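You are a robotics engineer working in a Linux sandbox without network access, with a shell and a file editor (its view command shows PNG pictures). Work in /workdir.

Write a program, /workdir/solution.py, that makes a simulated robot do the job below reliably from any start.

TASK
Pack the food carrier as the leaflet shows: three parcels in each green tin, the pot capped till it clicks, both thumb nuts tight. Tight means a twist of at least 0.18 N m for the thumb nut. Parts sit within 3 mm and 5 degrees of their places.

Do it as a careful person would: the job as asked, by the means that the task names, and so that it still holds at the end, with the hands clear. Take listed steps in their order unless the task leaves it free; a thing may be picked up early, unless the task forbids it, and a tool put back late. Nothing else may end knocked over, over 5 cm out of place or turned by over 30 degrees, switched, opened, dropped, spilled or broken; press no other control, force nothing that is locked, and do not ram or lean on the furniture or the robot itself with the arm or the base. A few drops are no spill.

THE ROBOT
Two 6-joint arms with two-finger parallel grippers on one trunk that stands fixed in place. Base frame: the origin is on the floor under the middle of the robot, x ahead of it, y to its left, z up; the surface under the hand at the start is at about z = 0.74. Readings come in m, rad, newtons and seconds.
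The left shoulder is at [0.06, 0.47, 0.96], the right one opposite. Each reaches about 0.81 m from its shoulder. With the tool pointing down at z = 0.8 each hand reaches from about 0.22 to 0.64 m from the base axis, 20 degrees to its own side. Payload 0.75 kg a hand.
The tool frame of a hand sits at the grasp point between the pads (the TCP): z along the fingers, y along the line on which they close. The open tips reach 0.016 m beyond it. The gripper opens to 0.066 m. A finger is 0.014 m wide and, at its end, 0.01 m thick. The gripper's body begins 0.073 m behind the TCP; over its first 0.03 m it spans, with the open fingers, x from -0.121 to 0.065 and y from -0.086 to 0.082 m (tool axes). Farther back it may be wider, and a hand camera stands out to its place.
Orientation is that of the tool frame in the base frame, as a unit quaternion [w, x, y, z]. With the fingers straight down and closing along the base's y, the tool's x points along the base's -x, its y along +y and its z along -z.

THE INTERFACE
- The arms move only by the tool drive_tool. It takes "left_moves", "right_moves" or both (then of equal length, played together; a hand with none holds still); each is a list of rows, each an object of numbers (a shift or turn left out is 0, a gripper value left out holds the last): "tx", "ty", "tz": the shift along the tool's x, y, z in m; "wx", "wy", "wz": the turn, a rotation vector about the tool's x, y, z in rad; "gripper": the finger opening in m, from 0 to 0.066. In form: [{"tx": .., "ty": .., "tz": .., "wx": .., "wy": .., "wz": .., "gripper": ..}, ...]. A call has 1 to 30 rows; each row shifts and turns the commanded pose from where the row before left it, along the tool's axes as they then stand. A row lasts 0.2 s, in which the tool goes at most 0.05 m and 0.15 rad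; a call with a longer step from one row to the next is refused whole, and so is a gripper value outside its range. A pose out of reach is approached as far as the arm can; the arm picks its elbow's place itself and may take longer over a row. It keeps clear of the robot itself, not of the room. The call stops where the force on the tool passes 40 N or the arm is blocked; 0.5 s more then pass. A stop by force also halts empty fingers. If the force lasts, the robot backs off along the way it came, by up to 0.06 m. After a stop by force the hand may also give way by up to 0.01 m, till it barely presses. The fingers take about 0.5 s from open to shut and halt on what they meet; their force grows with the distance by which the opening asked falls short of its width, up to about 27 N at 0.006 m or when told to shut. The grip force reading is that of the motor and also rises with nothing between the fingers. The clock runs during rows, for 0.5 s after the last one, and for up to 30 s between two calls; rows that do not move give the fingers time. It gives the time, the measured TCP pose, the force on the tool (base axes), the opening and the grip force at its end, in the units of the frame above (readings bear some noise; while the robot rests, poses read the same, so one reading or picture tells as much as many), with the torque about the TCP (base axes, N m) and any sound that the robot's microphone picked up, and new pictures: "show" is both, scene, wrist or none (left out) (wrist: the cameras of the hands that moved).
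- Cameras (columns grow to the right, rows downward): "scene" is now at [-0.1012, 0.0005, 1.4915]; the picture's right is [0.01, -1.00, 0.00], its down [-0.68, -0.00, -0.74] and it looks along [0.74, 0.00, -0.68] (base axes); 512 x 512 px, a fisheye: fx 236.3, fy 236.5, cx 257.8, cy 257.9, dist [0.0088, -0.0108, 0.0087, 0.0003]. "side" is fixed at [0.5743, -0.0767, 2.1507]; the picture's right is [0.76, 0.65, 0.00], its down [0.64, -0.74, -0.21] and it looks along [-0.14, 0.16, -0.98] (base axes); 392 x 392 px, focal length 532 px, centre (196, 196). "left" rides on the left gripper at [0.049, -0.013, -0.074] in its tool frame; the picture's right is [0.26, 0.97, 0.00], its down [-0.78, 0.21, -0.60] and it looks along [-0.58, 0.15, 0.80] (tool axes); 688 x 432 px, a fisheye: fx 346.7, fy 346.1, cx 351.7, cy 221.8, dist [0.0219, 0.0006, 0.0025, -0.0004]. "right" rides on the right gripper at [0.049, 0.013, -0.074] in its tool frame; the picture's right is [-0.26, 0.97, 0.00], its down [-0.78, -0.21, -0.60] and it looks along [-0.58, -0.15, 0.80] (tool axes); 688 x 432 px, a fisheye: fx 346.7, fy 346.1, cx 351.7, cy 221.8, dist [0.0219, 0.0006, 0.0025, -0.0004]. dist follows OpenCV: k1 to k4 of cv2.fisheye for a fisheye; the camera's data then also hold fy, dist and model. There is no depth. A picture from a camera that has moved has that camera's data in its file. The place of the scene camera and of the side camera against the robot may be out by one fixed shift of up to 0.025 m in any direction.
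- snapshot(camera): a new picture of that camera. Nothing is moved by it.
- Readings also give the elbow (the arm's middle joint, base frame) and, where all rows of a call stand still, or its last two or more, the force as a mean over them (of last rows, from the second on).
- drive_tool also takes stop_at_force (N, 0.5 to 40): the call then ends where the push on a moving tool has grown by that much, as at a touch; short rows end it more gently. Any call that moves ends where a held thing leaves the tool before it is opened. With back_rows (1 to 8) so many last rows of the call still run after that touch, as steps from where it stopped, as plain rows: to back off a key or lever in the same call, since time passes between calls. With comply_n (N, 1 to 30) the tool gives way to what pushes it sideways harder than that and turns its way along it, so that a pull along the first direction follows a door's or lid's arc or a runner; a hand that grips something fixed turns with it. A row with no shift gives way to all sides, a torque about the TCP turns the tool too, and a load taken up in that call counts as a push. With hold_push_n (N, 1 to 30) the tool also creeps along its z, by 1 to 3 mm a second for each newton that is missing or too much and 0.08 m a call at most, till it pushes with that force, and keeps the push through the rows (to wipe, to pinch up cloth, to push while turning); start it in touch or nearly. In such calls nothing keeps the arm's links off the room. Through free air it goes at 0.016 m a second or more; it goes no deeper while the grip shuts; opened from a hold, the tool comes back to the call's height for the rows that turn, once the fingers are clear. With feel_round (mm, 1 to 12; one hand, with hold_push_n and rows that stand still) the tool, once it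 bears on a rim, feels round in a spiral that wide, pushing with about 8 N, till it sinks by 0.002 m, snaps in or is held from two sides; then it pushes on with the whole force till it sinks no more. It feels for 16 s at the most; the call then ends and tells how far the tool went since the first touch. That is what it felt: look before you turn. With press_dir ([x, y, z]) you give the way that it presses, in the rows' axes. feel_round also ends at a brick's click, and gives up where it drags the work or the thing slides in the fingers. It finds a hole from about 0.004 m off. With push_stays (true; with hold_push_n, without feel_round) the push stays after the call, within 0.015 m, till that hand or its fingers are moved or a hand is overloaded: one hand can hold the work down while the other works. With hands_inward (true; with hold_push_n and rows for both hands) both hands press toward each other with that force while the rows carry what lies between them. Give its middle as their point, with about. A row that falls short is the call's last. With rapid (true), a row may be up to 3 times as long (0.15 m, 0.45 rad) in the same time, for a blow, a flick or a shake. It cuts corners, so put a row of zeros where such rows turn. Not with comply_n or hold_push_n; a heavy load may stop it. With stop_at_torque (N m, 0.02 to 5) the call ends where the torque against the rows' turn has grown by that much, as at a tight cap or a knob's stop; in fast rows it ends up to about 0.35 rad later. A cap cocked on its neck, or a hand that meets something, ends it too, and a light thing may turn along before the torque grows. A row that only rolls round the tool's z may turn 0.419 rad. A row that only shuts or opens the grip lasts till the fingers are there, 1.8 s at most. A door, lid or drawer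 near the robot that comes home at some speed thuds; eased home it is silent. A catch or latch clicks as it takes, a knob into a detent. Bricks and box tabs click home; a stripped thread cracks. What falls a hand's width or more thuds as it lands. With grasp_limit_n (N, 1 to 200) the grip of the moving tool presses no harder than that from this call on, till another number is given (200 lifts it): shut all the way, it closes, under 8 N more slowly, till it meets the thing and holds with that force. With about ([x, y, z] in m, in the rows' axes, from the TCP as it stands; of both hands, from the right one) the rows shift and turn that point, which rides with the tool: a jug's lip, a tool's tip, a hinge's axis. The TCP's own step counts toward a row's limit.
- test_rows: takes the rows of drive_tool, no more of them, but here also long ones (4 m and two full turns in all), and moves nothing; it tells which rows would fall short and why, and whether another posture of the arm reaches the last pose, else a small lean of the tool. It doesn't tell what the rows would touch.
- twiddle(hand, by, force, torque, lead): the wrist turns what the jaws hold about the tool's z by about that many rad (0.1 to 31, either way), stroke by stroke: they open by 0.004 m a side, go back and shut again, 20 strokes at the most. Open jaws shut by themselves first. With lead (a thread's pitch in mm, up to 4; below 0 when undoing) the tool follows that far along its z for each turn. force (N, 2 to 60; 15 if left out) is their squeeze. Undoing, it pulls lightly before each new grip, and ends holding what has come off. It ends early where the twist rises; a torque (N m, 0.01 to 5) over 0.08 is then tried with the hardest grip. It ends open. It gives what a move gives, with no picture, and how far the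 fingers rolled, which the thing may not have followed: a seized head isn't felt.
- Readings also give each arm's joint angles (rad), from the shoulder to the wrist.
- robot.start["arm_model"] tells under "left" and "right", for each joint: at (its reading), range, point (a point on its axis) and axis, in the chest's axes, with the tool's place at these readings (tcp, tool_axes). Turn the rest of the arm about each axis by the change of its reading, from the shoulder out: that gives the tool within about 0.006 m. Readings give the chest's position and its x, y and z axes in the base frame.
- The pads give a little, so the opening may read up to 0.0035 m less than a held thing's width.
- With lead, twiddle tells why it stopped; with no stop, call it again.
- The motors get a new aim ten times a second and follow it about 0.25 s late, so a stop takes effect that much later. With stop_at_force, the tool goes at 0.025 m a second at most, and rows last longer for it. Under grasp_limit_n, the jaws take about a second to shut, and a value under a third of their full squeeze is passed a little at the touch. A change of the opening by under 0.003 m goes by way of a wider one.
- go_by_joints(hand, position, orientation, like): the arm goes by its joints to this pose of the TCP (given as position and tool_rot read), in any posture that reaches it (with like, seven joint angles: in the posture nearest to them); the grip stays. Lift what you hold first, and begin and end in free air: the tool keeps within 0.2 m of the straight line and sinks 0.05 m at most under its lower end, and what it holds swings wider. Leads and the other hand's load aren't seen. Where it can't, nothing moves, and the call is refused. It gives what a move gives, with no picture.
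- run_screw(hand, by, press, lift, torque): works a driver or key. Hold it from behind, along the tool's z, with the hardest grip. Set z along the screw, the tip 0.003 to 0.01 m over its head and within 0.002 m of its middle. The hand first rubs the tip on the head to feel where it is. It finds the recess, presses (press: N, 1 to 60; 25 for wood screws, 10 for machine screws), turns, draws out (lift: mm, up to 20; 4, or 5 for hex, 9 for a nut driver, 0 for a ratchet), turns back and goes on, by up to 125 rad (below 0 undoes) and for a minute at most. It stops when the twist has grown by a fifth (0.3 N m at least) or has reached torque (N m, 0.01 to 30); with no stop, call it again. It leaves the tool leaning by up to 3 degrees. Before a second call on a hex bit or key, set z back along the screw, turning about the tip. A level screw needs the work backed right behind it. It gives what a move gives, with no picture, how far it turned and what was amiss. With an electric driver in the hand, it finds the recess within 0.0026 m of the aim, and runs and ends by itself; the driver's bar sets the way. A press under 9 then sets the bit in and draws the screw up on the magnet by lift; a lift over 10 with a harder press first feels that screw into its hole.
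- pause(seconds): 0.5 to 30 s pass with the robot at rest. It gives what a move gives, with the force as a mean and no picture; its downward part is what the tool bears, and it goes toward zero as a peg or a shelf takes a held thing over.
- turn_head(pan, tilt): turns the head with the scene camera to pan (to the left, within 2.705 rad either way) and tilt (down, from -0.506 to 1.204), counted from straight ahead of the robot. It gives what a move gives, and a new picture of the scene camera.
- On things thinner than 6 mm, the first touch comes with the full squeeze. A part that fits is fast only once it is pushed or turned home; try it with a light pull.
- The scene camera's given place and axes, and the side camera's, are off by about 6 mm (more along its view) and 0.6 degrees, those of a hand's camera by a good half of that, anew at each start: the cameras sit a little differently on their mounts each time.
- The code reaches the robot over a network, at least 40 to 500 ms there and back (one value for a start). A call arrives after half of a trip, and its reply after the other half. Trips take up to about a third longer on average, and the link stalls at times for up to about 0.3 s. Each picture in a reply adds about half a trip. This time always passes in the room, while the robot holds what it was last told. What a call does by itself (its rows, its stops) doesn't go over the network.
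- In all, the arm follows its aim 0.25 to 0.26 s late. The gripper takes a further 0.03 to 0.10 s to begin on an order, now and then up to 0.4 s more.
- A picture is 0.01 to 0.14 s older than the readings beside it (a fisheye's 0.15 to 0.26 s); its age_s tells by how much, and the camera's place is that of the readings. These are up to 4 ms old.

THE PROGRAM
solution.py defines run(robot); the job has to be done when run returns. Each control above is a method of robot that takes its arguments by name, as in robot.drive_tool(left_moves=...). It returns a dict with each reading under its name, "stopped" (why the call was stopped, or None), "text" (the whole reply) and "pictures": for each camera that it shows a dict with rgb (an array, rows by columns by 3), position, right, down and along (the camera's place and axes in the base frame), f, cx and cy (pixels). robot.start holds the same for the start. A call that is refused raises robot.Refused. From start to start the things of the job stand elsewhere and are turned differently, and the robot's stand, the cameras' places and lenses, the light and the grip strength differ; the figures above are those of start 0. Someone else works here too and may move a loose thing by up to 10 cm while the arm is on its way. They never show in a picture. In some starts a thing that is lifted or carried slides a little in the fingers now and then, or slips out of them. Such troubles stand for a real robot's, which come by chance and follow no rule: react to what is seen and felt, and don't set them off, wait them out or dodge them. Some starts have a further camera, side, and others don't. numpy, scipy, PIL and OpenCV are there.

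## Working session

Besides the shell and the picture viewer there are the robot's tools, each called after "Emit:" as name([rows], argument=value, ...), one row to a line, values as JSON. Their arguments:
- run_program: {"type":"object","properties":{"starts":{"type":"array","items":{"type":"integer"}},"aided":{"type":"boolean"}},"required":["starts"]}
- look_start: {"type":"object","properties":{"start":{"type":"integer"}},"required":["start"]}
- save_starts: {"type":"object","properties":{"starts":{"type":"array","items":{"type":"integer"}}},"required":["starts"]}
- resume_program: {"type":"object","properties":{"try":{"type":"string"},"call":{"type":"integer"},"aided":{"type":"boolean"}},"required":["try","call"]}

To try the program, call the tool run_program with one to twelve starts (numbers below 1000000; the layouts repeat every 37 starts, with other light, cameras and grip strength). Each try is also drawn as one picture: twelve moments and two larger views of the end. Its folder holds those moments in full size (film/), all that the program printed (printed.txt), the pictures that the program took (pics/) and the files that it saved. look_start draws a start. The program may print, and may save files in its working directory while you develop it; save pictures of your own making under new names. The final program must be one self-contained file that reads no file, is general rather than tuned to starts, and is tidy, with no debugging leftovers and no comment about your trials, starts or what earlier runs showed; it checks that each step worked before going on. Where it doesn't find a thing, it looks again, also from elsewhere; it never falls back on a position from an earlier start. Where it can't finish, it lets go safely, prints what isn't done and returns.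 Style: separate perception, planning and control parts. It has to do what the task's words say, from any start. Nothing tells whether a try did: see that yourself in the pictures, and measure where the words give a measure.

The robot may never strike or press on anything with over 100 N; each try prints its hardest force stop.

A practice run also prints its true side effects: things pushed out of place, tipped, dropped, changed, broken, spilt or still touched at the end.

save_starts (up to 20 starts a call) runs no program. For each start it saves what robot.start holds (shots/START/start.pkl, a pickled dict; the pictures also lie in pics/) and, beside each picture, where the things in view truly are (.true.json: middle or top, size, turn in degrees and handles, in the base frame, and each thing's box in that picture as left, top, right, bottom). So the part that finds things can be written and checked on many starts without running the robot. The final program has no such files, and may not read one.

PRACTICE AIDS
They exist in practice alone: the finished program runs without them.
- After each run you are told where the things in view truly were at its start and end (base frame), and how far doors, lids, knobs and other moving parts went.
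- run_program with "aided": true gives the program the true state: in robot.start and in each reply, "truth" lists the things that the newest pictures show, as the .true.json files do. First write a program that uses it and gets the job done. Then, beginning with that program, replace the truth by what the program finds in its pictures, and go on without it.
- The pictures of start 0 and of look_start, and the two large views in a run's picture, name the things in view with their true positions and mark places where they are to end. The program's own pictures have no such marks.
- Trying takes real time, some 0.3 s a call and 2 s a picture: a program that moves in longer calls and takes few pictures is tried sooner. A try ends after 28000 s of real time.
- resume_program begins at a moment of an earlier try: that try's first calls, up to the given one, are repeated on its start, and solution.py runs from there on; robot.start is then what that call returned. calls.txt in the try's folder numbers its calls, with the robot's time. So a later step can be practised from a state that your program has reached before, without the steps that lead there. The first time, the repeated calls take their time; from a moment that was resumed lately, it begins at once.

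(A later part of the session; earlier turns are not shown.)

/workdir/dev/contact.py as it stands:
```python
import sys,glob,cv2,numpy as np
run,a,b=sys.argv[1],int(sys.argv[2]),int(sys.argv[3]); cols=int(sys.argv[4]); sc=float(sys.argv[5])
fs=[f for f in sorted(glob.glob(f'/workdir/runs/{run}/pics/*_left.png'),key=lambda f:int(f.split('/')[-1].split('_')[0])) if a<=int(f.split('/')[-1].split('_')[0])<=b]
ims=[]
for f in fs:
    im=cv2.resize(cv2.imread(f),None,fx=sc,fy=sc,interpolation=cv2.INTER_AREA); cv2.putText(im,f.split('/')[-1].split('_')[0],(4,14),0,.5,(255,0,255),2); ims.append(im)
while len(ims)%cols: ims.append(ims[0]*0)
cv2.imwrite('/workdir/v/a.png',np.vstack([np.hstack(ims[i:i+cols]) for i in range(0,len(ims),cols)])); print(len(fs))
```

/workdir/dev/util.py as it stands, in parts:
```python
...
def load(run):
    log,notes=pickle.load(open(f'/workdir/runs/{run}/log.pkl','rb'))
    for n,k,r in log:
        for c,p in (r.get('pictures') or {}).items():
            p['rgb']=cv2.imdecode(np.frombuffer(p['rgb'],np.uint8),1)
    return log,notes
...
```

```bash
cd /workdir && export OMP_NUM_THREADS=1 OPENBLAS_NUM_THREADS=1 && cat > dev/drift.py <<'EOF'
import pickle,glob,sys,numpy as np
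np.set_printoptions(precision=1,suppress=True,linewidth=200)
first=True
for f in sorted(glob.glob('/workdir/runs/03[3457]_start*/log.pkl')):
    D=pickle.load(open(f,'rb')); L=D['log']
    if len(L)<800 or not L[5][2].get('truth'): continue
    steps={c:n for c,(n,_) in D['saves'].items() if n.startswith('step')}
    print('==',f.split('/')[-2])
    last={}
    for i,(n,k,r) in enumerate(L):
        T=r.get('truth') or []
        if first and i==700: print([t for t in T if 'parcel' in t['name']][:1]); first=False
        fr=[t for t in T if t['name']=='carrier frame']
        if not fr: continue
        st=steps[max([c for c in steps if c<=i] or [min(steps)])]
        for z,name in ((.766,'lo'),(.804,'hi')):
            tin=[t for t in T if t['name']=='ribbed tin' and abs(t['centre'][2]-z)<.004 and np.hypot(*np.subtract(t['centre'],fr[0]['centre'])[:2])<.01]
            if not tin: continue
            tin=tin[0]; a=np.radians(tin['yaw']); ax=np.array([np.cos(a),np.sin(a)])
            if ax[1]<0: ax=-ax
            ln=np.array([ax[1],-ax[0]])
            P=[np.subtract(t['centre'],tin['centre'])[:2]*1e3 for t in T if 'leaf parcel' in t['name'] and abs(t['centre'][2]-z+.006)<.003 and np.hypot(*np.subtract(t['centre'],tin['centre'])[:2])<.05]
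            if len(P)==3:
                P=sorted(P,key=lambda p:p@ln); v=np.array([[p@ax for p in P],[p@ln-35*(j-1) for j,p in enumerate(P)]])
                if name not in last or np.abs(v-last[name]).max()>0.6:
                    print('  ',i,st,name,'along',v[0],'across',v[1],'tin-frame',np.subtract(tin['centre'],fr[0]['centre'])[:2]*1e3); last[name]=v
                last[name+'end']=v
    for name in ('lo','hi'):
        if name+'end' in last: print('   end',name,np.hypot(*last[name+'end']))
EOF
python3 dev/drift.py
```

```text
== 033_start223
   176 step 4 lo along [-0.2 -0.3 -0.4] across [-2.3 -2.  -1.6] tin-frame [ 1. -1.]
   177 step 4 lo along [-0.2 -1.1 -1.2] across [-2.3 -0.9 -0.5] tin-frame [0. 0.]
   188 step 4 lo along [-0.1 -0.1 -0.2] across [-1.3 -1.  -0.6] tin-frame [ 0. -1.]
   189 step 4 lo along [-0.2 -0.3 -0.4] across [-2.3 -2.  -1.6] tin-frame [ 1. -1.]
   190 step 4 lo along [-0.8 -0.3 -0.4] across [ 0.8 -2.  -1.6] tin-frame [ 1. -1.]
   192 step 4 lo along [ 0.2 -0.3 -0.4] across [ 0.6 -2.  -1.6] tin-frame [ 1. -1.]
   228 step 5 lo along [ 0.2 -0.1 -0.4] across [ 0.6 -1.  -1.6] tin-frame [ 1. -1.]
   230 step 5 lo along [ 0.2 -0.3 -0.4] across [ 0.6 -2.  -1.6] tin-frame [ 1. -1.]
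   351 step 7 lo along [ 0.2 -0.1 -0.2] across [ 0.6 -1.  -0.6] tin-frame [1. 0.]
   425 step 8 hi along [ 0.2 -1.  -0.2] across [ 0.6  0.1 -0.6] tin-frame [1. 0.]
   664 step 13 lo along [-0.2 -1.2 -0.9] across [ 0.8 -1.9 -1.6] tin-frame [1. 0.]
   664 step 13 hi along [ 0.8 -0.1  0.1] across [ 0.6 -1.  -1.8] tin-frame [ 1. -1.]
   671 step 13 lo along [-0.8 -1.1 -1.2] across [ 0.8 -0.9 -0.5] tin-frame [0. 0.]
   671 step 13 hi along [0.4 0.  0.8] across [ 1.6  0.  -0.8] tin-frame [ 0. -1.]
   677 step 13 lo along [-0.2 -0.2 -0.6] across [ 1.6 -1.  -0.5] tin-frame [0. 0.]
   677 step 13 hi along [-0.2 -1.   0.4] across [ 1.6  0.2 -0.6] tin-frame [0. 0.]
   683 step 13 lo along [-0.4 -0.2 -0.6] across [ 0.6 -1.  -0.5] tin-frame [1. 0.]
   683 step 13 hi along [-0.4 -1.   0.4] across [ 0.6  0.2 -0.6] tin-frame [1. 0.]
   690 step 13 lo along [ 0.  -1.3 -1.2] across [ 0.5 -1.8 -1.3] tin-frame [1. 0.]
   690 step 13 hi along [-1.  -1.2 -0.2] across [ 0.6 -0.8 -1.5] tin-frame [1. 0.]
[{'name': 'steamed leaf parcel', 'centre': [0.302, 0.288, 0.798], 'size': [0.066, 0.029, 0.017], 'yaw': -100.0, 'tilt': 0, 'foot_top_z': [0.789, 0.806]}]
   750 step 15 lo along [ 0.6 -0.3 -0.8] across [ 0.5 -2.  -1.5] tin-frame [1. 0.]
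   750 step 15 hi along [-0.2 -1.  -0.6] across [ 1.6  0.2 -0.5] tin-frame [0. 0.]
   754 step 15 lo along [ 0.4 -0.4  0.4] across [ 0.3 -2.  -1.5] tin-frame [ 1. -1.]
   754 step 15 hi along [ 0.4 -0.2  0.4] across [ 0.3 -1.  -1.5] tin-frame [ 1. -1.]
   760 step 15 lo along [-0.6 -1.4 -0.6] across [ 0.5 -1.8 -1.3] tin-frame [1. 0.]
   760 step 15 hi along [0.6 0.  0.6] across [ 1.3  0.  -0.5] tin-frame [ 0. -1.]
   761 step 15 lo along [-0.4 -1.2 -0.4] across [ 1.5 -0.8 -0.3] tin-frame [0. 0.]
   761 step 15 hi along [-0.4 -1.   0.6] across [ 1.5  0.2 -0.5] tin-frame [0. 0.]
   768 step 15 lo along [ 0.2 -1.2 -1. ] across [ 1.5 -0.8 -0.3] tin-frame [0. 0.]
   768 step 15 hi along [ 0.2 -1.  -0. ] across [ 1.5  0.2 -0.5] tin-frame [0. 0.]
   774 step 15 lo along [ 0.  -0.2 -0. ] across [ 0.5 -1.  -0.5] tin-frame [1. 0.]
   774 step 15 hi along [ 0. -1. -0.] across [ 0.5  0.2 -0.5] tin-frame [1. 0.]
   779 step 15 lo along [ 0.  -0.2 -0.2] across [ 0.5 -1.  -1.5] tin-frame [1. 0.]
   779 step 15 hi along [0. 0. 1.] across [ 0.5  0.  -0.6] tin-frame [1. 0.]
   791 step 15 lo along [-0.4 -1.3 -0.8] across [ 0.6 -1.8 -1.5] tin-frame [1. 0.]
   791 step 15 hi along [-0.4 -1.  -0.8] across [ 0.6  0.2 -1.5] tin-frame [1. 0.]
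   797 step 15 lo along [ 0.8 -0.2 -0.6] across [ 1.5 -1.  -0.5] tin-frame [0. 0.]
   797 step 15 hi along [-0.2 -1.   0.4] across [ 1.6  0.2 -0.6] tin-frame [0. 0.]
   802 step 15 lo along [-0.2 -0.2 -0.6] across [ 1.6 -1.  -0.5] tin-frame [0. 0.]
   810 step 15 lo along [ 0.8 -0.2 -0.6] across [ 1.5 -1.  -0.5] tin-frame [0. 0.]
   831 step 16 lo along [-0.4 -1.3 -0.8] across [ 0.6 -1.8 -1.5] tin-frame [1. 0.]
   831 step 16 hi along [-0.4 -1.1  0.2] across [ 0.6 -0.8 -1.6] tin-frame [1. 0.]
   836 step 16 hi along [-0.2 -1.   0.4] across [ 1.6  0.2 -0.6] tin-frame [0. 0.]
   843 step 16 lo along [-0.4 -1.1 -0.6] across [ 0.6 -0.8 -0.5] tin-frame [1. 0.]
   843 step 16 hi along [-0.2 -1.  -0.6] across [ 1.6  0.2 -0.5] tin-frame [1. 0.]
   844 step 16 hi along [-0.4 -1.  -0.6] across [ 0.6  0.2 -0.5] tin-frame [1. 0.]
   850 step 16 lo along [ 1.  -0.2 -0. ] across [ 0.3 -1.  -0.5] tin-frame [1. 0.]
   850 step 16 hi along [ 0.2 -1.  -0. ] across [ 1.5  0.2 -0.5] tin-frame [1. 0.]
   860 step 16 lo along [ 1.  -0.2 -1. ] across [ 0.3 -1.  -0.3] tin-frame [1. 0.]
   867 step 16 lo along [ 0.4 -0.2 -0.4] across [ 0.3 -1.  -0.3] tin-frame [1. 0.]
   867 step 16 hi along [-0.6 -1.   0.6] across [ 0.5  0.2 -0.5] tin-frame [1. 0.]
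   875 step 16 lo along [ 0.4 -0.4 -0.6] across [ 0.3 -2.  -1.3] tin-frame [1. 0.]
   875 step 16 hi along [-0.6 -1.2  0.4] across [ 0.5 -0.8 -1.5] tin-frame [1. 0.]
   897 step 17 lo along [ 0.6 -0.2 -0.4] across [ 1.3 -1.  -0.3] tin-frame [0. 0.]
   897 step 17 hi along [-0.4 -1.   0.6] across [ 1.5  0.2 -0.5] tin-frame [0. 0.]
   908 step 17 lo along [ 0.6 -0.2  0.6] across [ 1.3 -1.  -0.5] tin-frame [0. 0.]
   909 step 17 lo along [ 0.6 -0.2 -0.4] across [ 1.3 -1.  -0.3] tin-frame [ 1. -1.]
   914 step 17 lo along [ 0.6 -0.2  0.6] across [ 1.3 -1.  -0.5] tin-frame [ 1. -1.]
   914 step 17 hi along [-0.4  0.   0.6] across [ 1.5  0.  -0.5] tin-frame [ 1. -1.]
   end lo [1.4 1.  0.8]
   end hi [1.5 0.  0.8]
== 033_start225
   186 step 4 lo along [ 0.3 -1.  -1. ] across [-3.1 -0.1 -1. ] tin-frame [0. 0.]
   198 step 4 lo along [0.1 0.  0. ] across [-1.1  0.  -0.9] tin-frame [ 0. -1.]
   200 step 4 lo along [-0.9  0.  -0.1] across [-0.2  0.   0.1] tin-frame [ 0. -1.]
   201 step 4 lo along [-0.8  0.  -1. ] across [-1.2  0.  -1. ] tin-frame [ 1. -1.]
   202 step 4 lo along [0.1 0.  0. ] across [-0.1  0.  -0.9] tin-frame [ 1. -1.]
   392 step 8 lo along [-0.6 -1.  -1.4] across [-0.1 -0.1 -0. ] tin-frame [0. 0.]
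   392 step 8 hi along [-0.6 -1.1 -0.4] across [ 0.9  0.9 -0.9] tin-frame [1. 0.]
   635 step 13 lo along [ 0.4  0.  -0.4] across [-0.1  0.  -0.9] tin-frame [ 0. -1.]
   641 step 13 lo along [ 0.4  0.  -0.4] across [-0.1  0.   0.1] tin-frame [ 0. -1.]
   641 step 13 hi along [-1.7 -1.1 -0.4] across [ 1.8  0.9 -0.9] tin-frame [1. 0.]
   642 step 13 lo along [ 0.4  0.  -0.4] across [-0.1  0.  -0.9] tin-frame [ 0. -1.]
   642 step 13 hi along [-0.6 -1.1 -0.3] across [ 0.9  0.9 -1.9] tin-frame [1. 0.]
   643 step 13 hi along [-0.6 -1.  -0.3] across [ 0.9 -0.1 -1.9] tin-frame [1. 0.]
   649 step 13 hi along [-0.7 -1.1 -0.4] across [ 1.9  0.9 -0.9] tin-frame [0. 0.]
   663 step 13 lo along [-0.2  0.  -0.8] across [-0.1  0.   0. ] tin-frame [ 0. -1.]
   663 step 13 hi along [-1.2 -1.1 -0.8] across [ 0.9  0.9 -1. ] tin-frame [1. 0.]
   669 step 13 lo along [-0.2 -1.  -0.8] across [-0.1 -0.1  0. ] tin-frame [0. 0.]
   669 step 13 hi along [-2.2 -1.1 -0.8] across [ 0.8  0.9 -1. ] tin-frame [1. 1.]
   670 step 13 lo along [-0.2 -1.  -0.8] across [-0.1 -0.1 -1. ] tin-frame [0. 0.]
   670 step 13 hi along [-1.2  0.   0.3] across [ 0.9  0.  -1.9] tin-frame [1. 0.]
   728 step 15 lo along [-0.2  0.  -0.8] across [-0.1  0.  -1. ] tin-frame [ 0. -1.]
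   728 step 15 hi along [-1.2 -1.  -0.7] across [ 0.9 -0.1 -2. ] tin-frame [1. 0.]
   731 step 15 lo along [-0.2 -1.  -0.8] across [-0.1 -0.1 -1. ] tin-frame [ 0. -1.]
   732 step 15 lo along [ 0.9  0.1 -0.8] across [-1. -1. -1.] tin-frame [ 1. -1.]
   732 step 15 hi along [-1.3 -1.1 -0.8] across [ 1.9  0.9 -1. ] tin-frame [1. 0.]
   739 step 15 lo along [-0.2 -1.  -0.8] across [-0.1 -0.1 -1. ] tin-frame [ 0. -1.]
   739 step 15 hi along [-1.2 -1.  -0.7] across [ 0.9 -0.1 -2. ] tin-frame [1. 0.]
   746 step 15 lo along [ 0.5  0.  -0.4] across [-1.1  0.  -0.9] tin-frame [ 1. -1.]
   746 step 15 hi along [-0.7 -1.1 -0.4] across [ 1.9  0.9 -0.9] tin-frame [1. 0.]
   752 step 15 lo along [ 0.4  0.  -0.4] across [-0.1  0.   0.1] tin-frame [ 0. -1.]
   758 step 15 hi along [-0.7 -1.1  0.6] across [ 1.9  0.9 -0.9] tin-frame [1. 0.]
   770 step 15 lo along [-0.6 -1.  -1.4] across [-0.1 -0.1 -0. ] tin-frame [0. 0.]
   770 step 15 hi along [-0.6 -1.1  0.7] across [ 0.9  0.9 -1.9] tin-frame [1. 0.]
   771 step 15 lo along [ 0.1  0.  -1. ] across [-0.1  0.  -1. ] tin-frame [ 0. -1.]
   771 step 15 hi along [-1.  -1.  -0.9] across [ 0.8 -0.1 -2. ] tin-frame [1. 0.]
   775 step 15 lo along [-0.6  0.  -0.4] across [-0.1  0.  -0.9] tin-frame [ 0. -1.]
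   776 step 15 lo along [ 0.1  0.  -1. ] across [-0.1  0.  -1. ] tin-frame [ 0. -1.]
   776 step 15 hi along [-1.1 -1.1 -1. ] across [ 1.8  0.9 -1. ] tin-frame [0. 0.]
   781 step 15 hi along [-1.1 -1.1  0. ] across [ 1.8  0.9 -0.9] tin-frame [0. 0.]
   810 step 16 lo along [ 0.1  0.  -1. ] across [-1.1  0.  -1. ] tin-frame [ 1. -1.]
   810 step 16 hi along [-1.1 -1.1 -1. ] across [ 1.8  0.9 -1. ] tin-frame [1. 0.]
   817 step 16 lo along [-0.6  0.  -0.4] across [-0.1  0.   0.1] tin-frame [ 0. -1.]
   817 step 16 hi along [-1.7 -1.1  0.6] across [ 1.8  0.9 -0.9] tin-frame [1. 0.]
   818 step 16 hi along [-1.7 -1.1  0.7] across [ 1.8  0.9 -1.9] tin-frame [1. 0.]
   822 step 16 hi along [-1.6 -1.1  0.7] across [ 0.8  0.9 -1.9] tin-frame [1. 0.]
   823 step 16 lo along [-0.6  0.  -0.4] across [-0.1  0.  -0.9] tin-frame [ 0. -1.]
   823 step 16 hi along [-1.7 -1.1 -0.4] across [ 1.8  0.9 -0.9] tin-frame [0. 0.]
   834 step 16 lo along [-0.6 -1.  -1.4] across [-0.1 -0.1 -1. ] tin-frame [0. 0.]
   842 step 16 lo along [-0.5 -1.  -1.4] across [-1.1 -0.1 -1. ] tin-frame [1. 0.]
   848 step 16 lo along [-0.2  0.   0.2] across [-0.1  0.   0.1] tin-frame [ 0. -1.]
   848 step 16 hi along [-2.2 -1.1 -0.8] across [ 0.8  0.9 -1. ] tin-frame [1. 1.]
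   849 step 16 hi along [-2.2 -1.1 -0.7] across [ 0.8  0.9 -2. ] tin-frame [1. 1.]
   868 step 17 lo along [-1.2 -1.  -0.8] across [-0.1 -0.1  0. ] tin-frame [0. 0.]
   868 step 17 hi along [-1.2 -1.1 -0.8] across [ 0.9  0.9 -1. ] tin-frame [1. 1.]
   869 step 17 lo along [-0.2 -1.  -0.8] across [-0.1 -0.1  0. ] tin-frame [0. 0.]
   869 step 17 hi along [-1.3 -1.1 -0.8] across [ 1.9  0.9 -1. ] tin-frame [1. 1.]
   889 step 17 hi along [-1.2 -1.1 -0.8] across [ 0.9  0.9 -1. ] tin-frame [1. 1.]
   end lo [0.2 1.  0.8]
   end hi [1.5 1.4 1.3]
== 033_start241
   220 step 4 lo along [ 1.  1. -1.] across [-1. -1. -0.] tin-frame [1. 0.]
   431 step 8 hi along [ 2. -2.  1.] across [ 0.  1. -0.] tin-frame [-1.  0.]
   672 step 13 hi along [ 1. -2.  1.] across [ 0.  1. -0.] tin-frame [-1.  0.]
   679 step 13 lo along [ 1.  1. -1.] across [-1. -1. -1.] tin-frame [1. 0.]
   679 step 13 hi along [ 2. -2.  1.] across [ 0.  0. -0.] tin-frame [-1.  0.]
   680 step 13 hi along [ 1. -2.  1.] across [ 0.  1. -0.] tin-frame [-1.  0.]
   684 step 13 hi along [ 1. -2.  1.] across [ 0.  0. -0.] tin-frame [-1.  0.]
   685 step 13 lo along [ 0.4  1.  -0.4] across [-1. -1. -1.] tin-frame [1. 0.]
   685 step 13 hi along [ 1.4 -2.   1.6] across [-0.  0. -0.] tin-frame [-1.  0.]
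   692 step 13 lo along [ 1.  1. -1.] across [-1. -1. -1.] tin-frame [1. 0.]
   692 step 13 hi along [ 2. -2.  1.] across [ 0.  0. -0.] tin-frame [-1.  0.]
   697 step 13 lo along [ 0.  1. -1.] across [-1. -1. -1.] tin-frame [1. 0.]
   697 step 13 hi along [ 1. -2.  1.] across [ 0.  1. -0.] tin-frame [-1.  0.]
   698 step 13 hi along [ 1.4 -2.   1.6] across [-0.  0. -0.] tin-frame [-1.  0.]
   705 step 13 lo along [ 0.4  1.  -0.4] across [-0. -0.  0.] tin-frame [0. 0.]
   705 step 13 hi along [ 1.4 -2.   1.6] across [-0.  0. -1.] tin-frame [-1.  0.]
   762 step 15 hi along [ 1.4 -1.   1.6] across [-0.  0. -1.] tin-frame [-1.  0.]
   766 step 15 lo along [ 0.4  1.  -0.4] across [-1. -1. -1.] tin-frame [1. 0.]
   766 step 15 hi along [ 1.4 -1.   1.6] across [-0.  1. -0.] tin-frame [-1.  0.]
   772 step 15 hi along [ 0.4 -2.   0.6] across [-0.  0. -0.] tin-frame [-1.  1.]
   773 step 15 lo along [ 1.  2. -0.] across [-1.  0. -0.] tin-frame [1. 0.]
   773 step 15 hi along [ 1. -2.  1.] across [ 0.  0. -1.] tin-frame [0. 1.]
   778 step 15 lo along [ 0.  1. -1.] across [-1. -1. -0.] tin-frame [1. 0.]
   779 step 15 lo along [ 0.  1. -1.] across [-1.  0. -0.] tin-frame [1. 0.]
   779 step 15 hi along [ 2. -2.  1.] across [ 0.  0. -1.] tin-frame [0. 0.]
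   784 step 15 lo along [ 1.  1. -1.] across [ 0.  0. -0.] tin-frame [1. 0.]
   784 step 15 hi along [ 2. -1.  1.] across [ 0.  0. -1.] tin-frame [0. 0.]
   785 step 15 lo along [ 1.  1. -1.] across [-1. -1. -0.] tin-frame [1. 0.]
   792 step 15 hi along [ 2. -1.  2.] across [ 1.  1. -0.] tin-frame [-1.  0.]
   799 step 15 lo along [ 1.  1. -0.] across [-1. -1. -1.] tin-frame [1. 0.]
   799 step 15 hi along [ 1. -2.  1.] across [ 0.  1. -0.] tin-frame [-1.  1.]
   804 step 15 lo along [ 1.  2. -0.] across [-1. -1. -1.] tin-frame [1. 0.]
   804 step 15 hi along [ 1. -2.  1.] across [ 0.  0. -1.] tin-frame [-1.  1.]
   805 step 15 lo along [ 0.6  1.  -0.6] across [ 0.  0. -0.] tin-frame [0. 0.]
   805 step 15 hi along [ 1.6 -2.   1.4] across [ 0. -0. -1.] tin-frame [-1.  0.]
   811 step 15 lo along [ 0.  1. -0.] across [ 0.  0. -0.] tin-frame [0. 0.]
   811 step 15 hi along [ 1. -1.  2.] across [ 0.  0. -1.] tin-frame [-1.  0.]
   812 step 15 lo along [0.6 2.  0.4] across [-1. -1. -1.] tin-frame [1. 0.]
   812 step 15 hi along [ 0.6 -2.   1.4] across [1. 1. 0.] tin-frame [-1.  1.]
   822 step 15 lo along [ 0.3  1.  -1.2] across [-1. -1. -1.] tin-frame [1. 0.]
   822 step 15 hi along [ 2.2 -2.   0.8] across [ 0.1  0.9 -1. ] tin-frame [-1.  0.]
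   823 step 15 hi along [ 1.2 -2.   0.8] across [ 0.  -0.1 -1. ] tin-frame [-1.  0.]
   856 step 16 lo along [-0.4  1.  -0.6] across [-1. -1. -0.] tin-frame [1. 0.]
   856 step 16 hi along [ 0.6 -2.   1.4] across [ 0. -0. -1.] tin-frame [0. 0.]
   880 step 16 lo along [0.6 2.  0.4] across [-1. -1.  0.] tin-frame [ 1. -1.]
   881 step 16 lo along [ 0.6  1.  -0.6] across [-1. -1. -1.] tin-frame [1. 0.]
   881 step 16 hi along [ 0.6 -2.   0.4] across [1. 1. 0.] tin-frame [-1.  1.]
   902 step 17 hi along [ 0.6 -2.   0.4] across [0. 1. 0.] tin-frame [-1.  1.]
   917 step 17 hi along [ 1.6 -2.   0.4] across [0. 1. 0.] tin-frame [-1.  1.]
   923 step 17 hi along [ 1.6 -2.   1.4] across [0. 1. 0.] tin-frame [-1.  1.]
   924 step 17 hi along [ 1.6 -2.   0.4] across [0. 1. 0.] tin-frame [-1.  1.]
   end lo [1.2 1.4 1.2]
   end hi [1.6 2.2 0.4]
== 033_start248
   207 step 4 lo along [ 0.2 -1.1 -1.5] across [1.6 0.8 0.2] tin-frame [-1.  0.]
   415 step 8 lo along [ 0.4 -1.1 -1.5] across [0.6 0.8 0.2] tin-frame [-1.  0.]
   415 step 8 hi along [-0.8  0.  -1.5] across [1.5 0.  0.2] tin-frame [-1.  0.]
   640 step 13 lo along [-0.6 -1.1 -1.5] across [0.5 0.8 0.2] tin-frame [-1.  0.]
   640 step 13 hi along [-0.8  0.  -2.5] across [1.5 0.  0. ] tin-frame [-1.  0.]
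   641 step 13 hi along [-0.8  0.  -1.5] across [1.5 0.  0.2] tin-frame [-1.  0.]
   646 step 13 hi along [-0.8  0.  -2.5] across [1.5 0.  0. ] tin-frame [-1.  0.]
   647 step 13 lo along [-0.6 -1.1 -1.4] across [ 0.5  0.8 -0.8] tin-frame [-1.  0.]
   647 step 13 hi along [-1.8  0.  -2.5] across [1.3 0.  0. ] tin-frame [-1.  0.]
   653 step 13 lo along [-0.4 -1.1 -1.9] across [1.6 0.9 0.1] tin-frame [-1.  0.]
   653 step 13 hi along [-1.3 -0.1 -1.9] across [1.5 1.  0.1] tin-frame [-1.  0.]
   659 step 13 lo along [-0.8 -1.1 -2.5] across [1.5 0.8 0. ] tin-frame [-1.  0.]
< truncated lines 191-1267 >
...s [ 1.5  0.  -0.6] tin-frame [-1.  0.]
   927 step 16 lo along [-0.4  0.9  0.4] across [-0.1 -1.1 -0.9] tin-frame [ 1. -1.]
   927 step 16 hi along [ 0.7 -1.  -0.6] across [ 1.9  0.1 -0.9] tin-frame [-1.  0.]
   949 step 16 hi along [-0.3 -1.  -0.6] across [1.9 0.1 0.1] tin-frame [-1.  1.]
   950 step 16 lo along [-1.1  0.9  1. ] across [-0.  -1.1 -1. ] tin-frame [ 1. -1.]
   950 step 16 hi along [ 0. -1. -0.] across [ 0.9  0.1 -0.9] tin-frame [-1.  0.]
   956 step 16 lo along [-1.   0.9  1.1] across [ 1.  -1.1  0. ] tin-frame [0. 0.]
   957 step 16 lo along [-1.   0.9  0.1] across [ 1.  -1.1  0.1] tin-frame [1. 0.]
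   957 step 16 hi along [ 0.  -1.1 -0. ] across [ 0.9 -0.9 -0.9] tin-frame [0. 1.]
   965 step 16 lo along [-1.   0.9 -0. ] across [ 1.  -1.1 -0.9] tin-frame [1. 0.]
   977 step 16 lo along [-1.1  0.9 -0. ] across [-0.  -1.1 -0.9] tin-frame [1. 0.]
   977 step 16 hi along [ 1.1  0.  -0. ] across [ 1.8  0.  -0.9] tin-frame [-1.  0.]
   984 step 16 lo along [-0.1  1.9  1. ] across [-0.1 -1.2 -1. ] tin-frame [ 1. -1.]
   984 step 16 hi along [ 0.  0. -0.] across [ 0.9  0.  -0.9] tin-frame [-1.  0.]
   986 step 16 hi along [ 0.1  0.  -0. ] across [ 1.9  0.  -0.9] tin-frame [-1.  0.]
   990 step 16 hi along [ 0.  0. -0.] across [ 0.9  0.  -0.9] tin-frame [-1.  0.]
   1012 step 17 lo along [-1.1  0.9 -0. ] across [-0.  -1.1 -0.9] tin-frame [1. 0.]
   1013 step 17 lo along [-1.   0.9  0.1] across [ 1.  -1.1  0.1] tin-frame [0. 0.]
   1013 step 17 hi along [1. 0. 1.] across [ 0.8  0.  -1. ] tin-frame [-1.  0.]
   1025 step 17 lo along [-1.   0.9  1.1] across [ 1.  -1.1  0. ] tin-frame [0. 0.]
   1025 step 17 hi along [ 0. -1. -0.] across [ 0.9  0.1 -0.9] tin-frame [-1.  1.]
   1026 step 17 lo along [-0.4  1.9  0.4] across [ 0.9 -1.1  0.1] tin-frame [ 1. -1.]
   1026 step 17 hi along [ 0.6 -1.1 -0.6] across [ 0.9 -0.9 -0.9] tin-frame [0. 0.]
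   1027 step 17 hi along [ 0.6 -0.1 -0.6] across [ 0.9 -1.  -0.9] tin-frame [0. 0.]
   end lo [1.  2.2 0.4]
   end hi [1.1 1.  1.1]
== 037_start440
   218 step 4 lo along [-1. -1.  0.] across [ 1.  0. -1.] tin-frame [1. 0.]
   250 step 5 lo along [-1. -1.  1.] across [ 1.  0. -1.] tin-frame [ 1. -1.]
   356 step 7 lo along [-1.6 -1.   0.6] across [ 1. -1. -2.] tin-frame [1. 0.]
   408 step 8 hi along [1.4 0.  0.6] across [ 1.  0. -1.] tin-frame [1. 0.]
   651 step 13 lo along [-0.6 -1.   1.6] across [ 2.  0. -1.] tin-frame [ 0. -1.]
   651 step 13 hi along [0.4 0.  0.6] across [ 1.  0. -1.] tin-frame [1. 0.]
   663 step 13 hi along [ 0.4  0.  -0.4] across [2. 1. 0.] tin-frame [0. 0.]
   664 step 13 lo along [-0.6 -1.   0.6] across [ 2.  0. -1.] tin-frame [ 1. -1.]
   664 step 13 hi along [ 1.4  0.  -0.4] across [1. 0. 0.] tin-frame [1. 0.]
   670 step 13 hi along [1.4 0.  0.6] across [ 1.  0. -0.] tin-frame [ 1. -1.]
   671 step 13 hi along [2.4 0.  0.6] across [ 1.  0. -0.] tin-frame [1. 0.]
   676 step 13 hi along [1.4 0.  0.6] across [ 1.  0. -0.] tin-frame [1. 0.]
   677 step 13 lo along [-0.6 -1.   0.6] across [ 1.  0. -1.] tin-frame [1. 0.]
   677 step 13 hi along [2.4 0.  0.6] across [ 1.  0. -0.] tin-frame [1. 0.]
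   682 step 13 hi along [1.4 0.  0.6] across [ 1.  0. -1.] tin-frame [1. 0.]
   683 step 13 lo along [-1.2 -1.   1.2] across [ 1. -1. -2.] tin-frame [1. 0.]
   745 step 15 lo along [-0.6 -1.   0.6] across [ 2.  0. -1.] tin-frame [0. 0.]
   745 step 15 hi along [2.4 0.  0.6] across [ 1.  1. -0.] tin-frame [0. 0.]
   749 step 15 lo along [-1.2 -2.   0.2] across [ 1.   0.1 -1. ] tin-frame [1. 0.]
   749 step 15 hi along [0.8 0.  0.2] across [ 1.  0. -1.] tin-frame [1. 0.]
   759 step 15 lo along [-1.2 -1.   0.2] across [ 1. -1. -2.] tin-frame [1. 0.]
   765 step 15 lo along [-0.6 -1.   0.6] across [ 2.  0. -1.] tin-frame [ 1. -1.]
   765 step 15 hi along [2.4 0.  0.6] across [ 1.  0. -0.] tin-frame [ 1. -1.]
   771 step 15 hi along [ 1.4  0.  -0.4] across [1. 0. 0.] tin-frame [1. 0.]
   779 step 15 lo along [-1.6 -2.  -0.4] across [ 1.  0. -1.] tin-frame [1. 0.]
   779 step 15 hi along [ 1.4  0.  -0.4] across [ 1.  0. -1.] tin-frame [1. 0.]
   780 step 15 lo along [-0. -1.  1.] across [ 1. -1. -2.] tin-frame [ 1. -1.]
   789 step 15 lo along [-1.6 -2.   0.6] across [ 1. -1. -2.] tin-frame [1. 0.]
   789 step 15 hi along [1.4 0.  0.6] across [ 1.  0. -1.] tin-frame [1. 0.]
   790 step 15 lo along [-1. -1.  0.] across [ 2.  0. -1.] tin-frame [1. 0.]
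   790 step 15 hi along [2. 0. 0.] across [ 1.  0. -0.] tin-frame [1. 0.]
   796 step 15 lo along [-1. -1.  1.] across [ 1.  0. -1.] tin-frame [1. 0.]
   796 step 15 hi along [2. 0. 1.] across [ 1.  0. -1.] tin-frame [1. 0.]
   797 step 15 lo along [-1.4 -1.   0.4] across [ 2. -0. -1.] tin-frame [0. 0.]
   797 step 15 hi along [ 1.6 -0.   0.4] across [2. 1. 0.] tin-frame [0. 0.]
   810 step 15 lo along [-0.4 -1.   0.4] across [ 2. -0. -1.] tin-frame [0. 0.]
   824 step 15 hi along [ 2.6 -0.   0.4] across [2. 1. 0.] tin-frame [0. 0.]
   825 step 15 lo along [-0.4 -1.   0.4] across [ 1. -1. -2.] tin-frame [1. 0.]
   825 step 15 hi along [2.6 0.  0.4] across [ 1.  0. -1.] tin-frame [1. 0.]
   847 step 16 lo along [-0.4 -1.   0.4] across [ 2. -0. -1.] tin-frame [0. 0.]
   847 step 16 hi along [1.6 0.  0.4] across [ 1.  0. -1.] tin-frame [1. 0.]
   848 step 16 hi along [ 1.6 -0.   0.4] across [2. 1. 0.] tin-frame [0. 0.]
   855 step 16 lo along [-1. -1.  1.] across [ 1.  0. -1.] tin-frame [1. 0.]
   855 step 16 hi along [2. 0. 0.] across [ 1.  0. -1.] tin-frame [1. 0.]
   856 step 16 hi along [1. 0. 0.] across [ 1.  0. -1.] tin-frame [1. 0.]
   861 step 16 lo along [-1. -1.  0.] across [ 1.  0. -1.] tin-frame [1. 0.]
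   874 step 16 lo along [-0.6 -1.   0.6] across [ 1. -1. -1.] tin-frame [1. 0.]
   881 step 16 lo along [-0.6 -1.   0.6] across [ 1. -1. -2.] tin-frame [1. 0.]
   889 step 16 lo along [-1.2 -1.   0.2] across [ 2.  0. -1.] tin-frame [0. 0.]
   889 step 16 hi along [0.8 0.  0.2] across [2. 1. 0.] tin-frame [0. 0.]
   909 step 17 hi along [1.8 0.  0.2] across [1.9 1.  0. ] tin-frame [0. 0.]
   921 step 17 hi along [1.8 0.  0.2] across [1.9 0.  0. ] tin-frame [1. 0.]
   922 step 17 lo along [-0.6 -1.   0.6] across [ 1. -1. -1.] tin-frame [1. 0.]
   922 step 17 hi along [2.4 0.  0.6] across [ 1.  0. -1.] tin-frame [1. 0.]
   936 step 17 lo along [-0.6 -1.   0.6] across [ 1. -1. -2.] tin-frame [1. 0.]
   936 step 17 hi along [2.4 1.  0.6] across [ 1. -0. -1.] tin-frame [1. 0.]
   end lo [1.2 1.4 2.1]
   end hi [2.6 1.  1.2]
== 037_start441
   284 step 4 lo along [ 0.4  0.  -4.3] across [-1.2  0.  -0.3] tin-frame [ 1. -1.]
   296 step 4 lo along [ 0.4  0.  -1.2] across [-1.2  0.  -0.9] tin-frame [ 1. -1.]
   297 step 4 lo along [ 0.4  0.  -0.2] across [-1.2  0.  -0.8] tin-frame [ 1. -1.]
   298 step 4 lo along [0.4 0.  1.8] across [-1.2  0.  -0.5] tin-frame [ 1. -1.]
   345 step 5 lo along [0.1 0.1 1.2] across [-1.3 -1.  -0.5] tin-frame [1. 0.]
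   357 step 5 lo along [-0.5  0.   1.6] across [-0.5  0.  -0.3] tin-frame [1. 0.]
   410 step 5 lo along [0.7 0.2 1.6] across [-1.3 -1.  -0.3] tin-frame [ 1. -1.]
   413 step 5 lo along [1.3 0.2 1. ] across [-1.3 -1.  -0.3] tin-frame [ 1. -1.]
   415 step 5 lo along [0.7 0.  1.6] across [-1.3  0.  -0.3] tin-frame [ 1. -1.]
   490 step 6 lo along [0.7 0.2 1.6] across [-1.3 -1.  -0.3] tin-frame [ 1. -1.]
   574 step 7 lo along [0.5 0.  1.6] across [-0.4  0.  -0.3] tin-frame [ 0. -1.]
   628 step 8 lo along [0.7 0.2 1.6] across [-1.3 -1.  -0.3] tin-frame [ 1. -1.]
   628 step 8 hi along [0.4 1.  1.6] across [ 0.6  0.2 -0.3] tin-frame [1. 0.]
   903 step 13 lo along [0.7 0.2 1.8] across [-1.3 -1.  -1.3] tin-frame [ 1. -1.]
   907 step 13 lo along [0.5 0.  1.6] across [-0.4  0.  -0.3] tin-frame [ 0. -1.]
   914 step 13 lo along [-0.5  0.   1.6] across [-0.5  0.  -0.3] tin-frame [ 0. -1.]
   914 step 13 hi along [-0.6  1.   1.6] across [ 0.5  0.2 -0.3] tin-frame [1. 0.]
   915 step 13 lo along [0.5 0.  1.6] across [-0.4  0.  -0.3] tin-frame [ 0. -1.]
   915 step 13 hi along [0.2 1.  1.4] across [1.6 0.2 0.7] tin-frame [0. 0.]
   916 step 13 hi along [-0.8  1.   1.4] across [1.5 0.2 0.7] tin-frame [0. 0.]
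   920 step 13 lo along [-0.5  0.   1.6] across [-0.5  0.  -0.3] tin-frame [0. 0.]
   921 step 13 lo along [0.5 0.  1.6] across [-0.4  0.  -0.3] tin-frame [ 1. -1.]
   921 step 13 hi along [0.2 1.  1.4] across [1.6 0.2 0.7] tin-frame [1. 0.]
   922 step 13 lo along [-0.5  0.   1.6] across [-0.5  0.  -0.3] tin-frame [1. 0.]
   922 step 13 hi along [1.2 2.  2.4] across [1.8 0.3 0.8] tin-frame [1. 0.]
   926 step 13 hi along [0.2 2.  2.4] across [1.6 0.3 0.8] tin-frame [1. 0.]
   949 step 13 lo along [0.7 0.  1.6] across [-1.3  0.  -0.3] tin-frame [ 1. -1.]
   949 step 13 hi along [0.2 1.  1.6] across [ 1.6  0.2 -0.3] tin-frame [1. 0.]
   950 step 13 hi along [1.2 2.  2.6] across [ 1.8  0.3 -0.2] tin-frame [1. 0.]
   1144 step 15 hi along [0.4 1.  1.6] across [ 0.6  0.2 -0.3] tin-frame [1. 1.]
   1148 step 15 lo along [-0.1  0.   1.2] across [-0.4  0.  -0.5] tin-frame [0. 0.]
   1148 step 15 hi along [0.6 2.  2.1] across [1.8 0.3 0.6] tin-frame [0. 0.]
   1156 step 15 lo along [0.5 0.  1.6] across [-0.4  0.  -0.3] tin-frame [1. 0.]
   1156 step 15 hi along [0.2 1.  1.4] across [1.6 0.2 0.7] tin-frame [1. 1.]
   1164 step 15 hi along [0.2 1.  1.6] across [ 1.6  0.2 -0.3] tin-frame [1. 0.]
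   1170 step 15 hi along [0.4 1.  1.6] across [ 0.6  0.2 -0.3] tin-frame [1. 0.]
   1171 step 15 lo along [0.1 0.1 2.2] across [-1.3 -1.  -0.4] tin-frame [ 1. -1.]
   1171 step 15 hi along [-0.2  1.   2.2] across [ 0.6  0.1 -0.4] tin-frame [1. 0.]
   1179 step 15 lo along [-1.1 -1.   1.1] across [-0.5 -0.1  0.5] tin-frame [0. 0.]
   1179 step 15 hi along [0.2 2.  1.4] across [1.6 0.3 0.7] tin-frame [0. 0.]
   1180 step 15 lo along [-0.5  0.   0.6] across [-0.5  0.  -0.5] tin-frame [1. 0.]
   1180 step 15 hi along [1.2 2.  1.4] across [1.8 0.3 0.7] tin-frame [1. 0.]
   1188 step 15 lo along [0.5 0.  1.6] across [-0.4  0.  -0.3] tin-frame [1. 0.]
   1188 step 15 hi along [0.2 1.  1.6] across [ 1.6  0.2 -0.3] tin-frame [1. 1.]
   1195 step 15 hi along [0.2 1.  1.4] across [1.6 0.2 0.7] tin-frame [1. 0.]
   1196 step 15 lo along [-0.5 -1.   0.6] across [-0.5 -0.2 -0.5] tin-frame [1. 0.]
   1196 step 15 hi along [0.2 2.  1.6] across [ 1.6  0.3 -0.3] tin-frame [1. 0.]
   1203 step 15 lo along [-0.5  0.   0.6] across [-0.5  0.  -0.5] tin-frame [1. 0.]
   1203 step 15 hi along [0.2 2.  2.6] across [ 1.6  0.3 -0.2] tin-frame [1. 0.]
   1208 step 15 lo along [-0.5  0.   1.6] across [-0.5  0.  -0.3] tin-frame [1. 0.]
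   1209 step 15 lo along [-0.3  0.   1.6] across [-1.5  0.  -0.3] tin-frame [1. 0.]
   1209 step 15 hi along [1. 2. 2.] across [ 0.6  0.3 -0.1] tin-frame [1. 0.]
   1220 step 15 lo along [0.3 0.2 1. ] across [-1.5 -1.  -0.3] tin-frame [1. 0.]
   1221 step 15 lo along [0.2 0.  1. ] across [-0.5  0.  -0.3] tin-frame [0. 0.]
   1221 step 15 hi along [0.8 2.  1.8] across [1.6 0.3 0.9] tin-frame [0. 0.]
   1244 step 16 hi along [0.8 2.  2. ] across [ 1.6  0.3 -0.1] tin-frame [1. 0.]
   1245 step 16 hi along [0.8 1.  0.8] across [1.6 0.2 0.7] tin-frame [0. 0.]
   1246 step 16 hi along [-0.2  1.   0.8] across [1.5 0.2 0.7] tin-frame [0. 1.]
   1266 step 16 lo along [-0.5  0.   1.6] across [-0.5  0.  -0.3] tin-frame [1. 0.]
   1266 step 16 hi along [0.8 1.  1. ] across [ 1.6  0.2 -0.3] tin-frame [1. 1.]
   1276 step 16 hi along [0.2 2.  2.6] across [ 1.6  0.3 -0.2] tin-frame [1. 0.]
   1291 step 16 hi along [0.6 2.  2.1] across [1.8 0.3 0.6] tin-frame [0. 0.]
   1312 step 17 lo along [-0.1  0.   1.1] across [-0.4  0.   0.5] tin-frame [0. 0.]
   1323 step 17 lo along [-0.1  0.   1.2] across [-0.4  0.  -0.5] tin-frame [0. 0.]
   end lo [0.4 0.  1.3]
   end hi [1.9 2.  2.2]
== 037_start443
   205 step 4 lo along [-0.2  0.   0.3] across [1. 0. 1.] tin-frame [-1.  0.]
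   238 step 5 lo along [-0.2  0.   0.3] across [2. 0. 1.] tin-frame [-1.  0.]
   395 step 8 hi along [-2.2  0.   0.2] across [ 0.1  0.  -1. ] tin-frame [-1.  1.]
   552 step 11 hi along [-1.2  1.   1.2] across [ 0. -0. -0.] tin-frame [-1.  0.]
   553 step 11 lo along [-0.2 -0.  -0.8] across [ 1. -1.  0.] tin-frame [0. 0.]
   553 step 11 hi along [-1.3  1.   1.2] across [-1. -1. -1.] tin-frame [0. 0.]
   554 step 11 lo along [-0.2  0.  -0.8] across [1. 0. 0.] tin-frame [0. 0.]
   637 step 13 lo along [-0.2 -0.  -0.8] across [ 1. -1.  0.] tin-frame [0. 0.]
   648 step 13 lo along [ 0.4  0.  -0.4] across [1. 0. 0.] tin-frame [-1. -1.]
   648 step 13 hi along [-0.6  0.   0.6] across [ 0.  0. -1.] tin-frame [-1.  0.]
   655 step 13 lo along [0.8 0.  0.2] across [1. 0. 0.] tin-frame [ 0. -1.]
   655 step 13 hi along [-1.2 -0.   0.2] across [ 0. -1. -1.] tin-frame [0. 0.]
   662 step 13 hi along [-1.8  0.   0.8] across [ 0.  0. -1.] tin-frame [-1.  1.]
   670 step 13 hi along [-0.8  1.   1.8] across [-0.  -0.1 -1. ] tin-frame [-1.  0.]
   677 step 13 hi along [-0.8  0.9  0.8] across [-0.  -1.1 -1. ] tin-frame [-1.  0.]
   737 step 15 lo along [0.  0.  0.1] across [0.9 0.  0.1] tin-frame [0. 0.]
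   737 step 15 hi along [-2.1 -0.1 -0. ] across [ 0.  -1.  -0.9] tin-frame [0. 1.]
   744 step 15 lo along [ 0.  -0.1  0.1] across [ 0.9 -1.   0.1] tin-frame [0. 0.]
   744 step 15 hi along [-2.1 -0.1  1. ] across [ 0. -1. -1.] tin-frame [0. 1.]
   745 step 15 lo along [ 0.7  0.  -0.6] across [1.9 0.  0.1] tin-frame [-1. -1.]
   745 step 15 hi along [-1.4  0.   0.4] across [ 0.   0.  -0.9] tin-frame [-1.  0.]
   752 step 15 lo along [-0.4  0.  -0.6] across [0.9 0.  0.1] tin-frame [-1.  0.]
   752 step 15 hi along [-0.4  0.9  1.4] across [-0.1 -1.1 -1. ] tin-frame [-1.  0.]
   771 step 15 hi along [-1.4 -0.1  0.4] across [ 0.  -1.  -0.9] tin-frame [0. 1.]
   777 step 15 hi along [-0.8 -0.1 -0.2] across [-0.  -1.  -0.9] tin-frame [0. 0.]
   784 step 15 hi along [-0.8 -0.1  0.8] across [-0. -1. -1.] tin-frame [0. 0.]
   791 step 15 lo along [ 0.2 -0.1 -0.2] across [ 0.9 -1.   0.1] tin-frame [ 0. -1.]
   791 step 15 hi along [-0.9 -0.1  0.8] across [-1. -1. -1.] tin-frame [0. 0.]
   802 step 15 lo along [ 0.2  0.  -0.2] across [0.9 0.  0.1] tin-frame [-1.  0.]
   802 step 15 hi along [-0.8  0.   0.8] across [-0.  0. -1.] tin-frame [-1.  0.]
   804 step 15 lo along [ 0.3  0.  -0.2] across [1.9 0.  0.1] tin-frame [-1.  0.]
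   822 step 16 lo along [-0.7  0.  -0.2] across [2.  0.  0.1] tin-frame [-1.  0.]
   823 step 16 lo along [ 1.2  0.  -0.2] across [0.9 0.  0.1] tin-frame [ 0. -1.]
   823 step 16 hi along [-0.8 -0.1  0.8] across [-0. -1. -1.] tin-frame [0. 0.]
   835 step 16 hi along [-1.4 -0.1  0.4] across [ 0.  -1.  -0.9] tin-frame [-1.  1.]
   846 step 16 hi along [-1.4  0.   0.4] across [ 0.   0.  -0.9] tin-frame [-1.  1.]
   847 step 16 hi along [-1.4 -0.1  0.4] across [ 0.  -1.  -0.9] tin-frame [-1.  1.]
   852 step 16 hi along [-1.4  0.   0.4] across [ 0.   0.  -0.9] tin-frame [-1.  1.]
   860 step 16 hi along [-1.4 -0.1  0.4] across [ 0.  -1.  -0.9] tin-frame [-1.  1.]
   end lo [1.1 0.  0.6]
   end hi [1.4 1.  1. ]
```

```bash
cd /workdir && export OMP_NUM_THREADS=1 OPENBLAS_NUM_THREADS=1 && cat > dev/drift.py <<'EOF'
import pickle,glob,sys,numpy as np
np.set_printoptions(precision=1,suppress=True,linewidth=200)
for f in sorted(glob.glob('/workdir/runs/03[13457]_start*/log.pkl')):
    D=pickle.load(open(f,'rb')); L=D['log']
    if len(L)<800 or not L[5][2].get('truth'): continue
    steps={c:int(n.split()[1]) for c,(n,_) in D['saves'].items() if n.startswith('step')}
    acc={}
    for i,(n,k,r) in enumerate(L):
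        T=r.get('truth') or []
        st=steps[max([c for c in steps if c<=i] or [min(steps)])]
        for z,name in ((.766,'lo'),(.804,'hi')):
          for tin in [t for t in T if t['name']=='ribbed tin' and abs(t['centre'][2]-z)<.004]:
            a=np.radians(tin['yaw']); ax=np.array([np.cos(a),np.sin(a)])
            if ax[1]<0: ax=-ax
            ln=np.array([ax[1],-ax[0]])
            P=[np.subtract(t['centre'],tin['centre'])[:2]*1e3 for t in T if 'leaf parcel' in t['name'] and abs(t['centre'][2]-z+.006)<.003 and np.hypot(*np.subtract(t['centre'],tin['centre'])[:2])<.05]
            if len(P)==3 and not (st==4 and name=='lo'):
                P=sorted(P,key=lambda p:p@ln); acc.setdefault(name,{}).setdefault(st,[]).append([[p@ax for p in P],[p@ln-35*(j-1) for j,p in enumerate(P)]])
    line=f.split('/')[-2][:3]+'_'+f.split('start')[-1][:3]
    for name in ('lo','hi'):
        A=acc.get(name,{}); ks=sorted(A)
        if not ks: continue
        first=np.mean(sum((A[k] for k in ks if k<=12),[]) or [np.full((2,3),np.nan)],0) ; late=np.mean(sum((A[k] for k in ks if k>=15),[]) or [np.full((2,3),np.nan)],0)
        mid=np.mean(sum((A[k] for k in ks if k==13),[]) or [np.full((2,3),np.nan)],0)
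        line+=f' | {name} mean along {first[0].mean():4.1f} {mid[0].mean():4.1f} {late[0].mean():4.1f} worst {np.hypot(*late).max():.1f}'
    print(line)
EOF
python3 dev/drift.py
```

```text
031_225
031_231 | lo mean along -0.6 -0.6 -0.8 worst 1.6 | hi mean along -1.3 -1.0 -1.5 worst 2.3
031_241
031_242 | lo mean along -0.3 -0.3  0.0 worst 1.5 | hi mean along -0.4 -0.3 -0.1 worst 1.4
031_243 | lo mean along  0.4  0.6  0.9 worst 1.5 | hi mean along  0.0 -0.1 -0.3 worst 1.2
031_246 | lo mean along -0.1 -0.3 -0.7 worst 1.0 | hi mean along  0.2  0.0 -0.2 worst 0.7
033_223 | lo mean along -0.1 -0.3 -0.3 worst 1.5 | hi mean along -0.3 -0.3 -0.4 worst 1.1
033_225 | lo mean along -0.5 -0.6 -0.4 worst 0.9 | hi mean along -0.7 -0.7 -0.8 worst 1.9
033_241 | lo mean along  0.3  0.3  0.3 worst 1.3 | hi mean along  0.3  0.3  0.1 worst 1.9
033_248 | lo mean along -0.8 -1.0 -1.0 worst 1.8 | hi mean along -0.8 -1.0 -0.9 worst 2.0
033_252 | lo mean along  0.4  0.2  0.1 worst 1.4 | hi mean along -1.6 -1.0 -1.3 worst 1.9
033_257 | lo mean along  1.0  0.8  0.7 worst 1.6 | hi mean along  0.8  0.6  0.2 worst 1.2
034_298 | lo mean along  0.0  0.0  0.0 worst 0.9 | hi mean along -0.0  0.1  0.3 worst 1.7
034_300 | lo mean along  0.2  0.0 -0.1 worst 0.7 | hi mean along -0.6 -0.6 -1.0 worst 1.5
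034_303 | lo mean along -0.5 -0.6 -0.6 worst 1.6 | hi mean along -0.3 -0.2 -0.0 worst 1.4
034_304 | lo mean along -1.0 -1.0 -0.8 worst 1.0 | hi mean along  0.9  0.6  0.5 worst 1.3
034_309 | lo mean along  0.4  0.3  0.7 worst 2.4 | hi mean along  0.7  0.6  0.1 worst 0.9
034_310 | lo mean along -0.6 -0.5 -0.5 worst 1.4 | hi mean along -0.7 -1.1 -1.3 worst 2.3
034_323 | lo mean along  0.6  0.7  0.9 worst 2.4 | hi mean along -0.6 -0.5 -0.1 worst 1.8
035_370 | lo mean along -0.9 -0.9 -0.5 worst 0.8 | hi mean along -0.1 -0.1  0.0 worst 1.9
035_375 | lo mean along  0.2  0.3  0.5 worst 1.7 | hi mean along -0.3 -0.1 -0.1 worst 1.5
035_376 | lo mean along -0.3 -0.3 -0.3 worst 1.0 | hi mean along -0.7 -0.4 -0.4 worst 1.3
035_382 | lo mean along  0.1  0.1 -0.0 worst 1.4 | hi mean along  0.4  0.1 -0.2 worst 1.6
035_398 | lo mean along -0.7 -0.6 -0.7 worst 1.5 | hi mean along  0.1 -0.0 -0.0 worst 1.4
037_417 | lo mean along  0.8  0.8  0.7 worst 1.5 | hi mean along  0.7  0.5  0.2 worst 1.3
037_434 | lo mean along  0.3  0.5  nan worst nan | hi mean along  0.6  1.1  nan worst nan
037_436 | lo mean along  0.3 -0.0  0.1 worst 1.4 | hi mean along -0.3 -0.3 -0.8 worst 1.3
037_438 | lo mean along -0.8 -0.7 -0.6 worst 1.9 | hi mean along -0.3 -0.2 -0.1 worst 1.0
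037_439 | lo mean along  0.4  0.3  0.4 worst 1.6 | hi mean along -0.3 -0.3 -0.1 worst 1.3
037_440 | lo mean along -0.6 -0.5 -0.4 worst 1.6 | hi mean along  0.7  0.6  0.7 worst 2.1
037_441 | lo mean along  0.7  0.7  0.6 worst 1.5 | hi mean along  1.0  1.2  1.6 worst 2.2
037_443 | lo mean along -0.0 -0.2  0.0 worst 1.1 | hi mean along -0.5  0.2 -0.1 worst 1.1
```

```bash
cd /workdir && python3 dev/contact.py 041_start1009 615 980 8 0.3; awk '{t=$2-p; p=$2; if (NR>464 && t>12) print $0, "dt",t}' runs/041_start1009/calls.txt | head -20
```

```text
49
```

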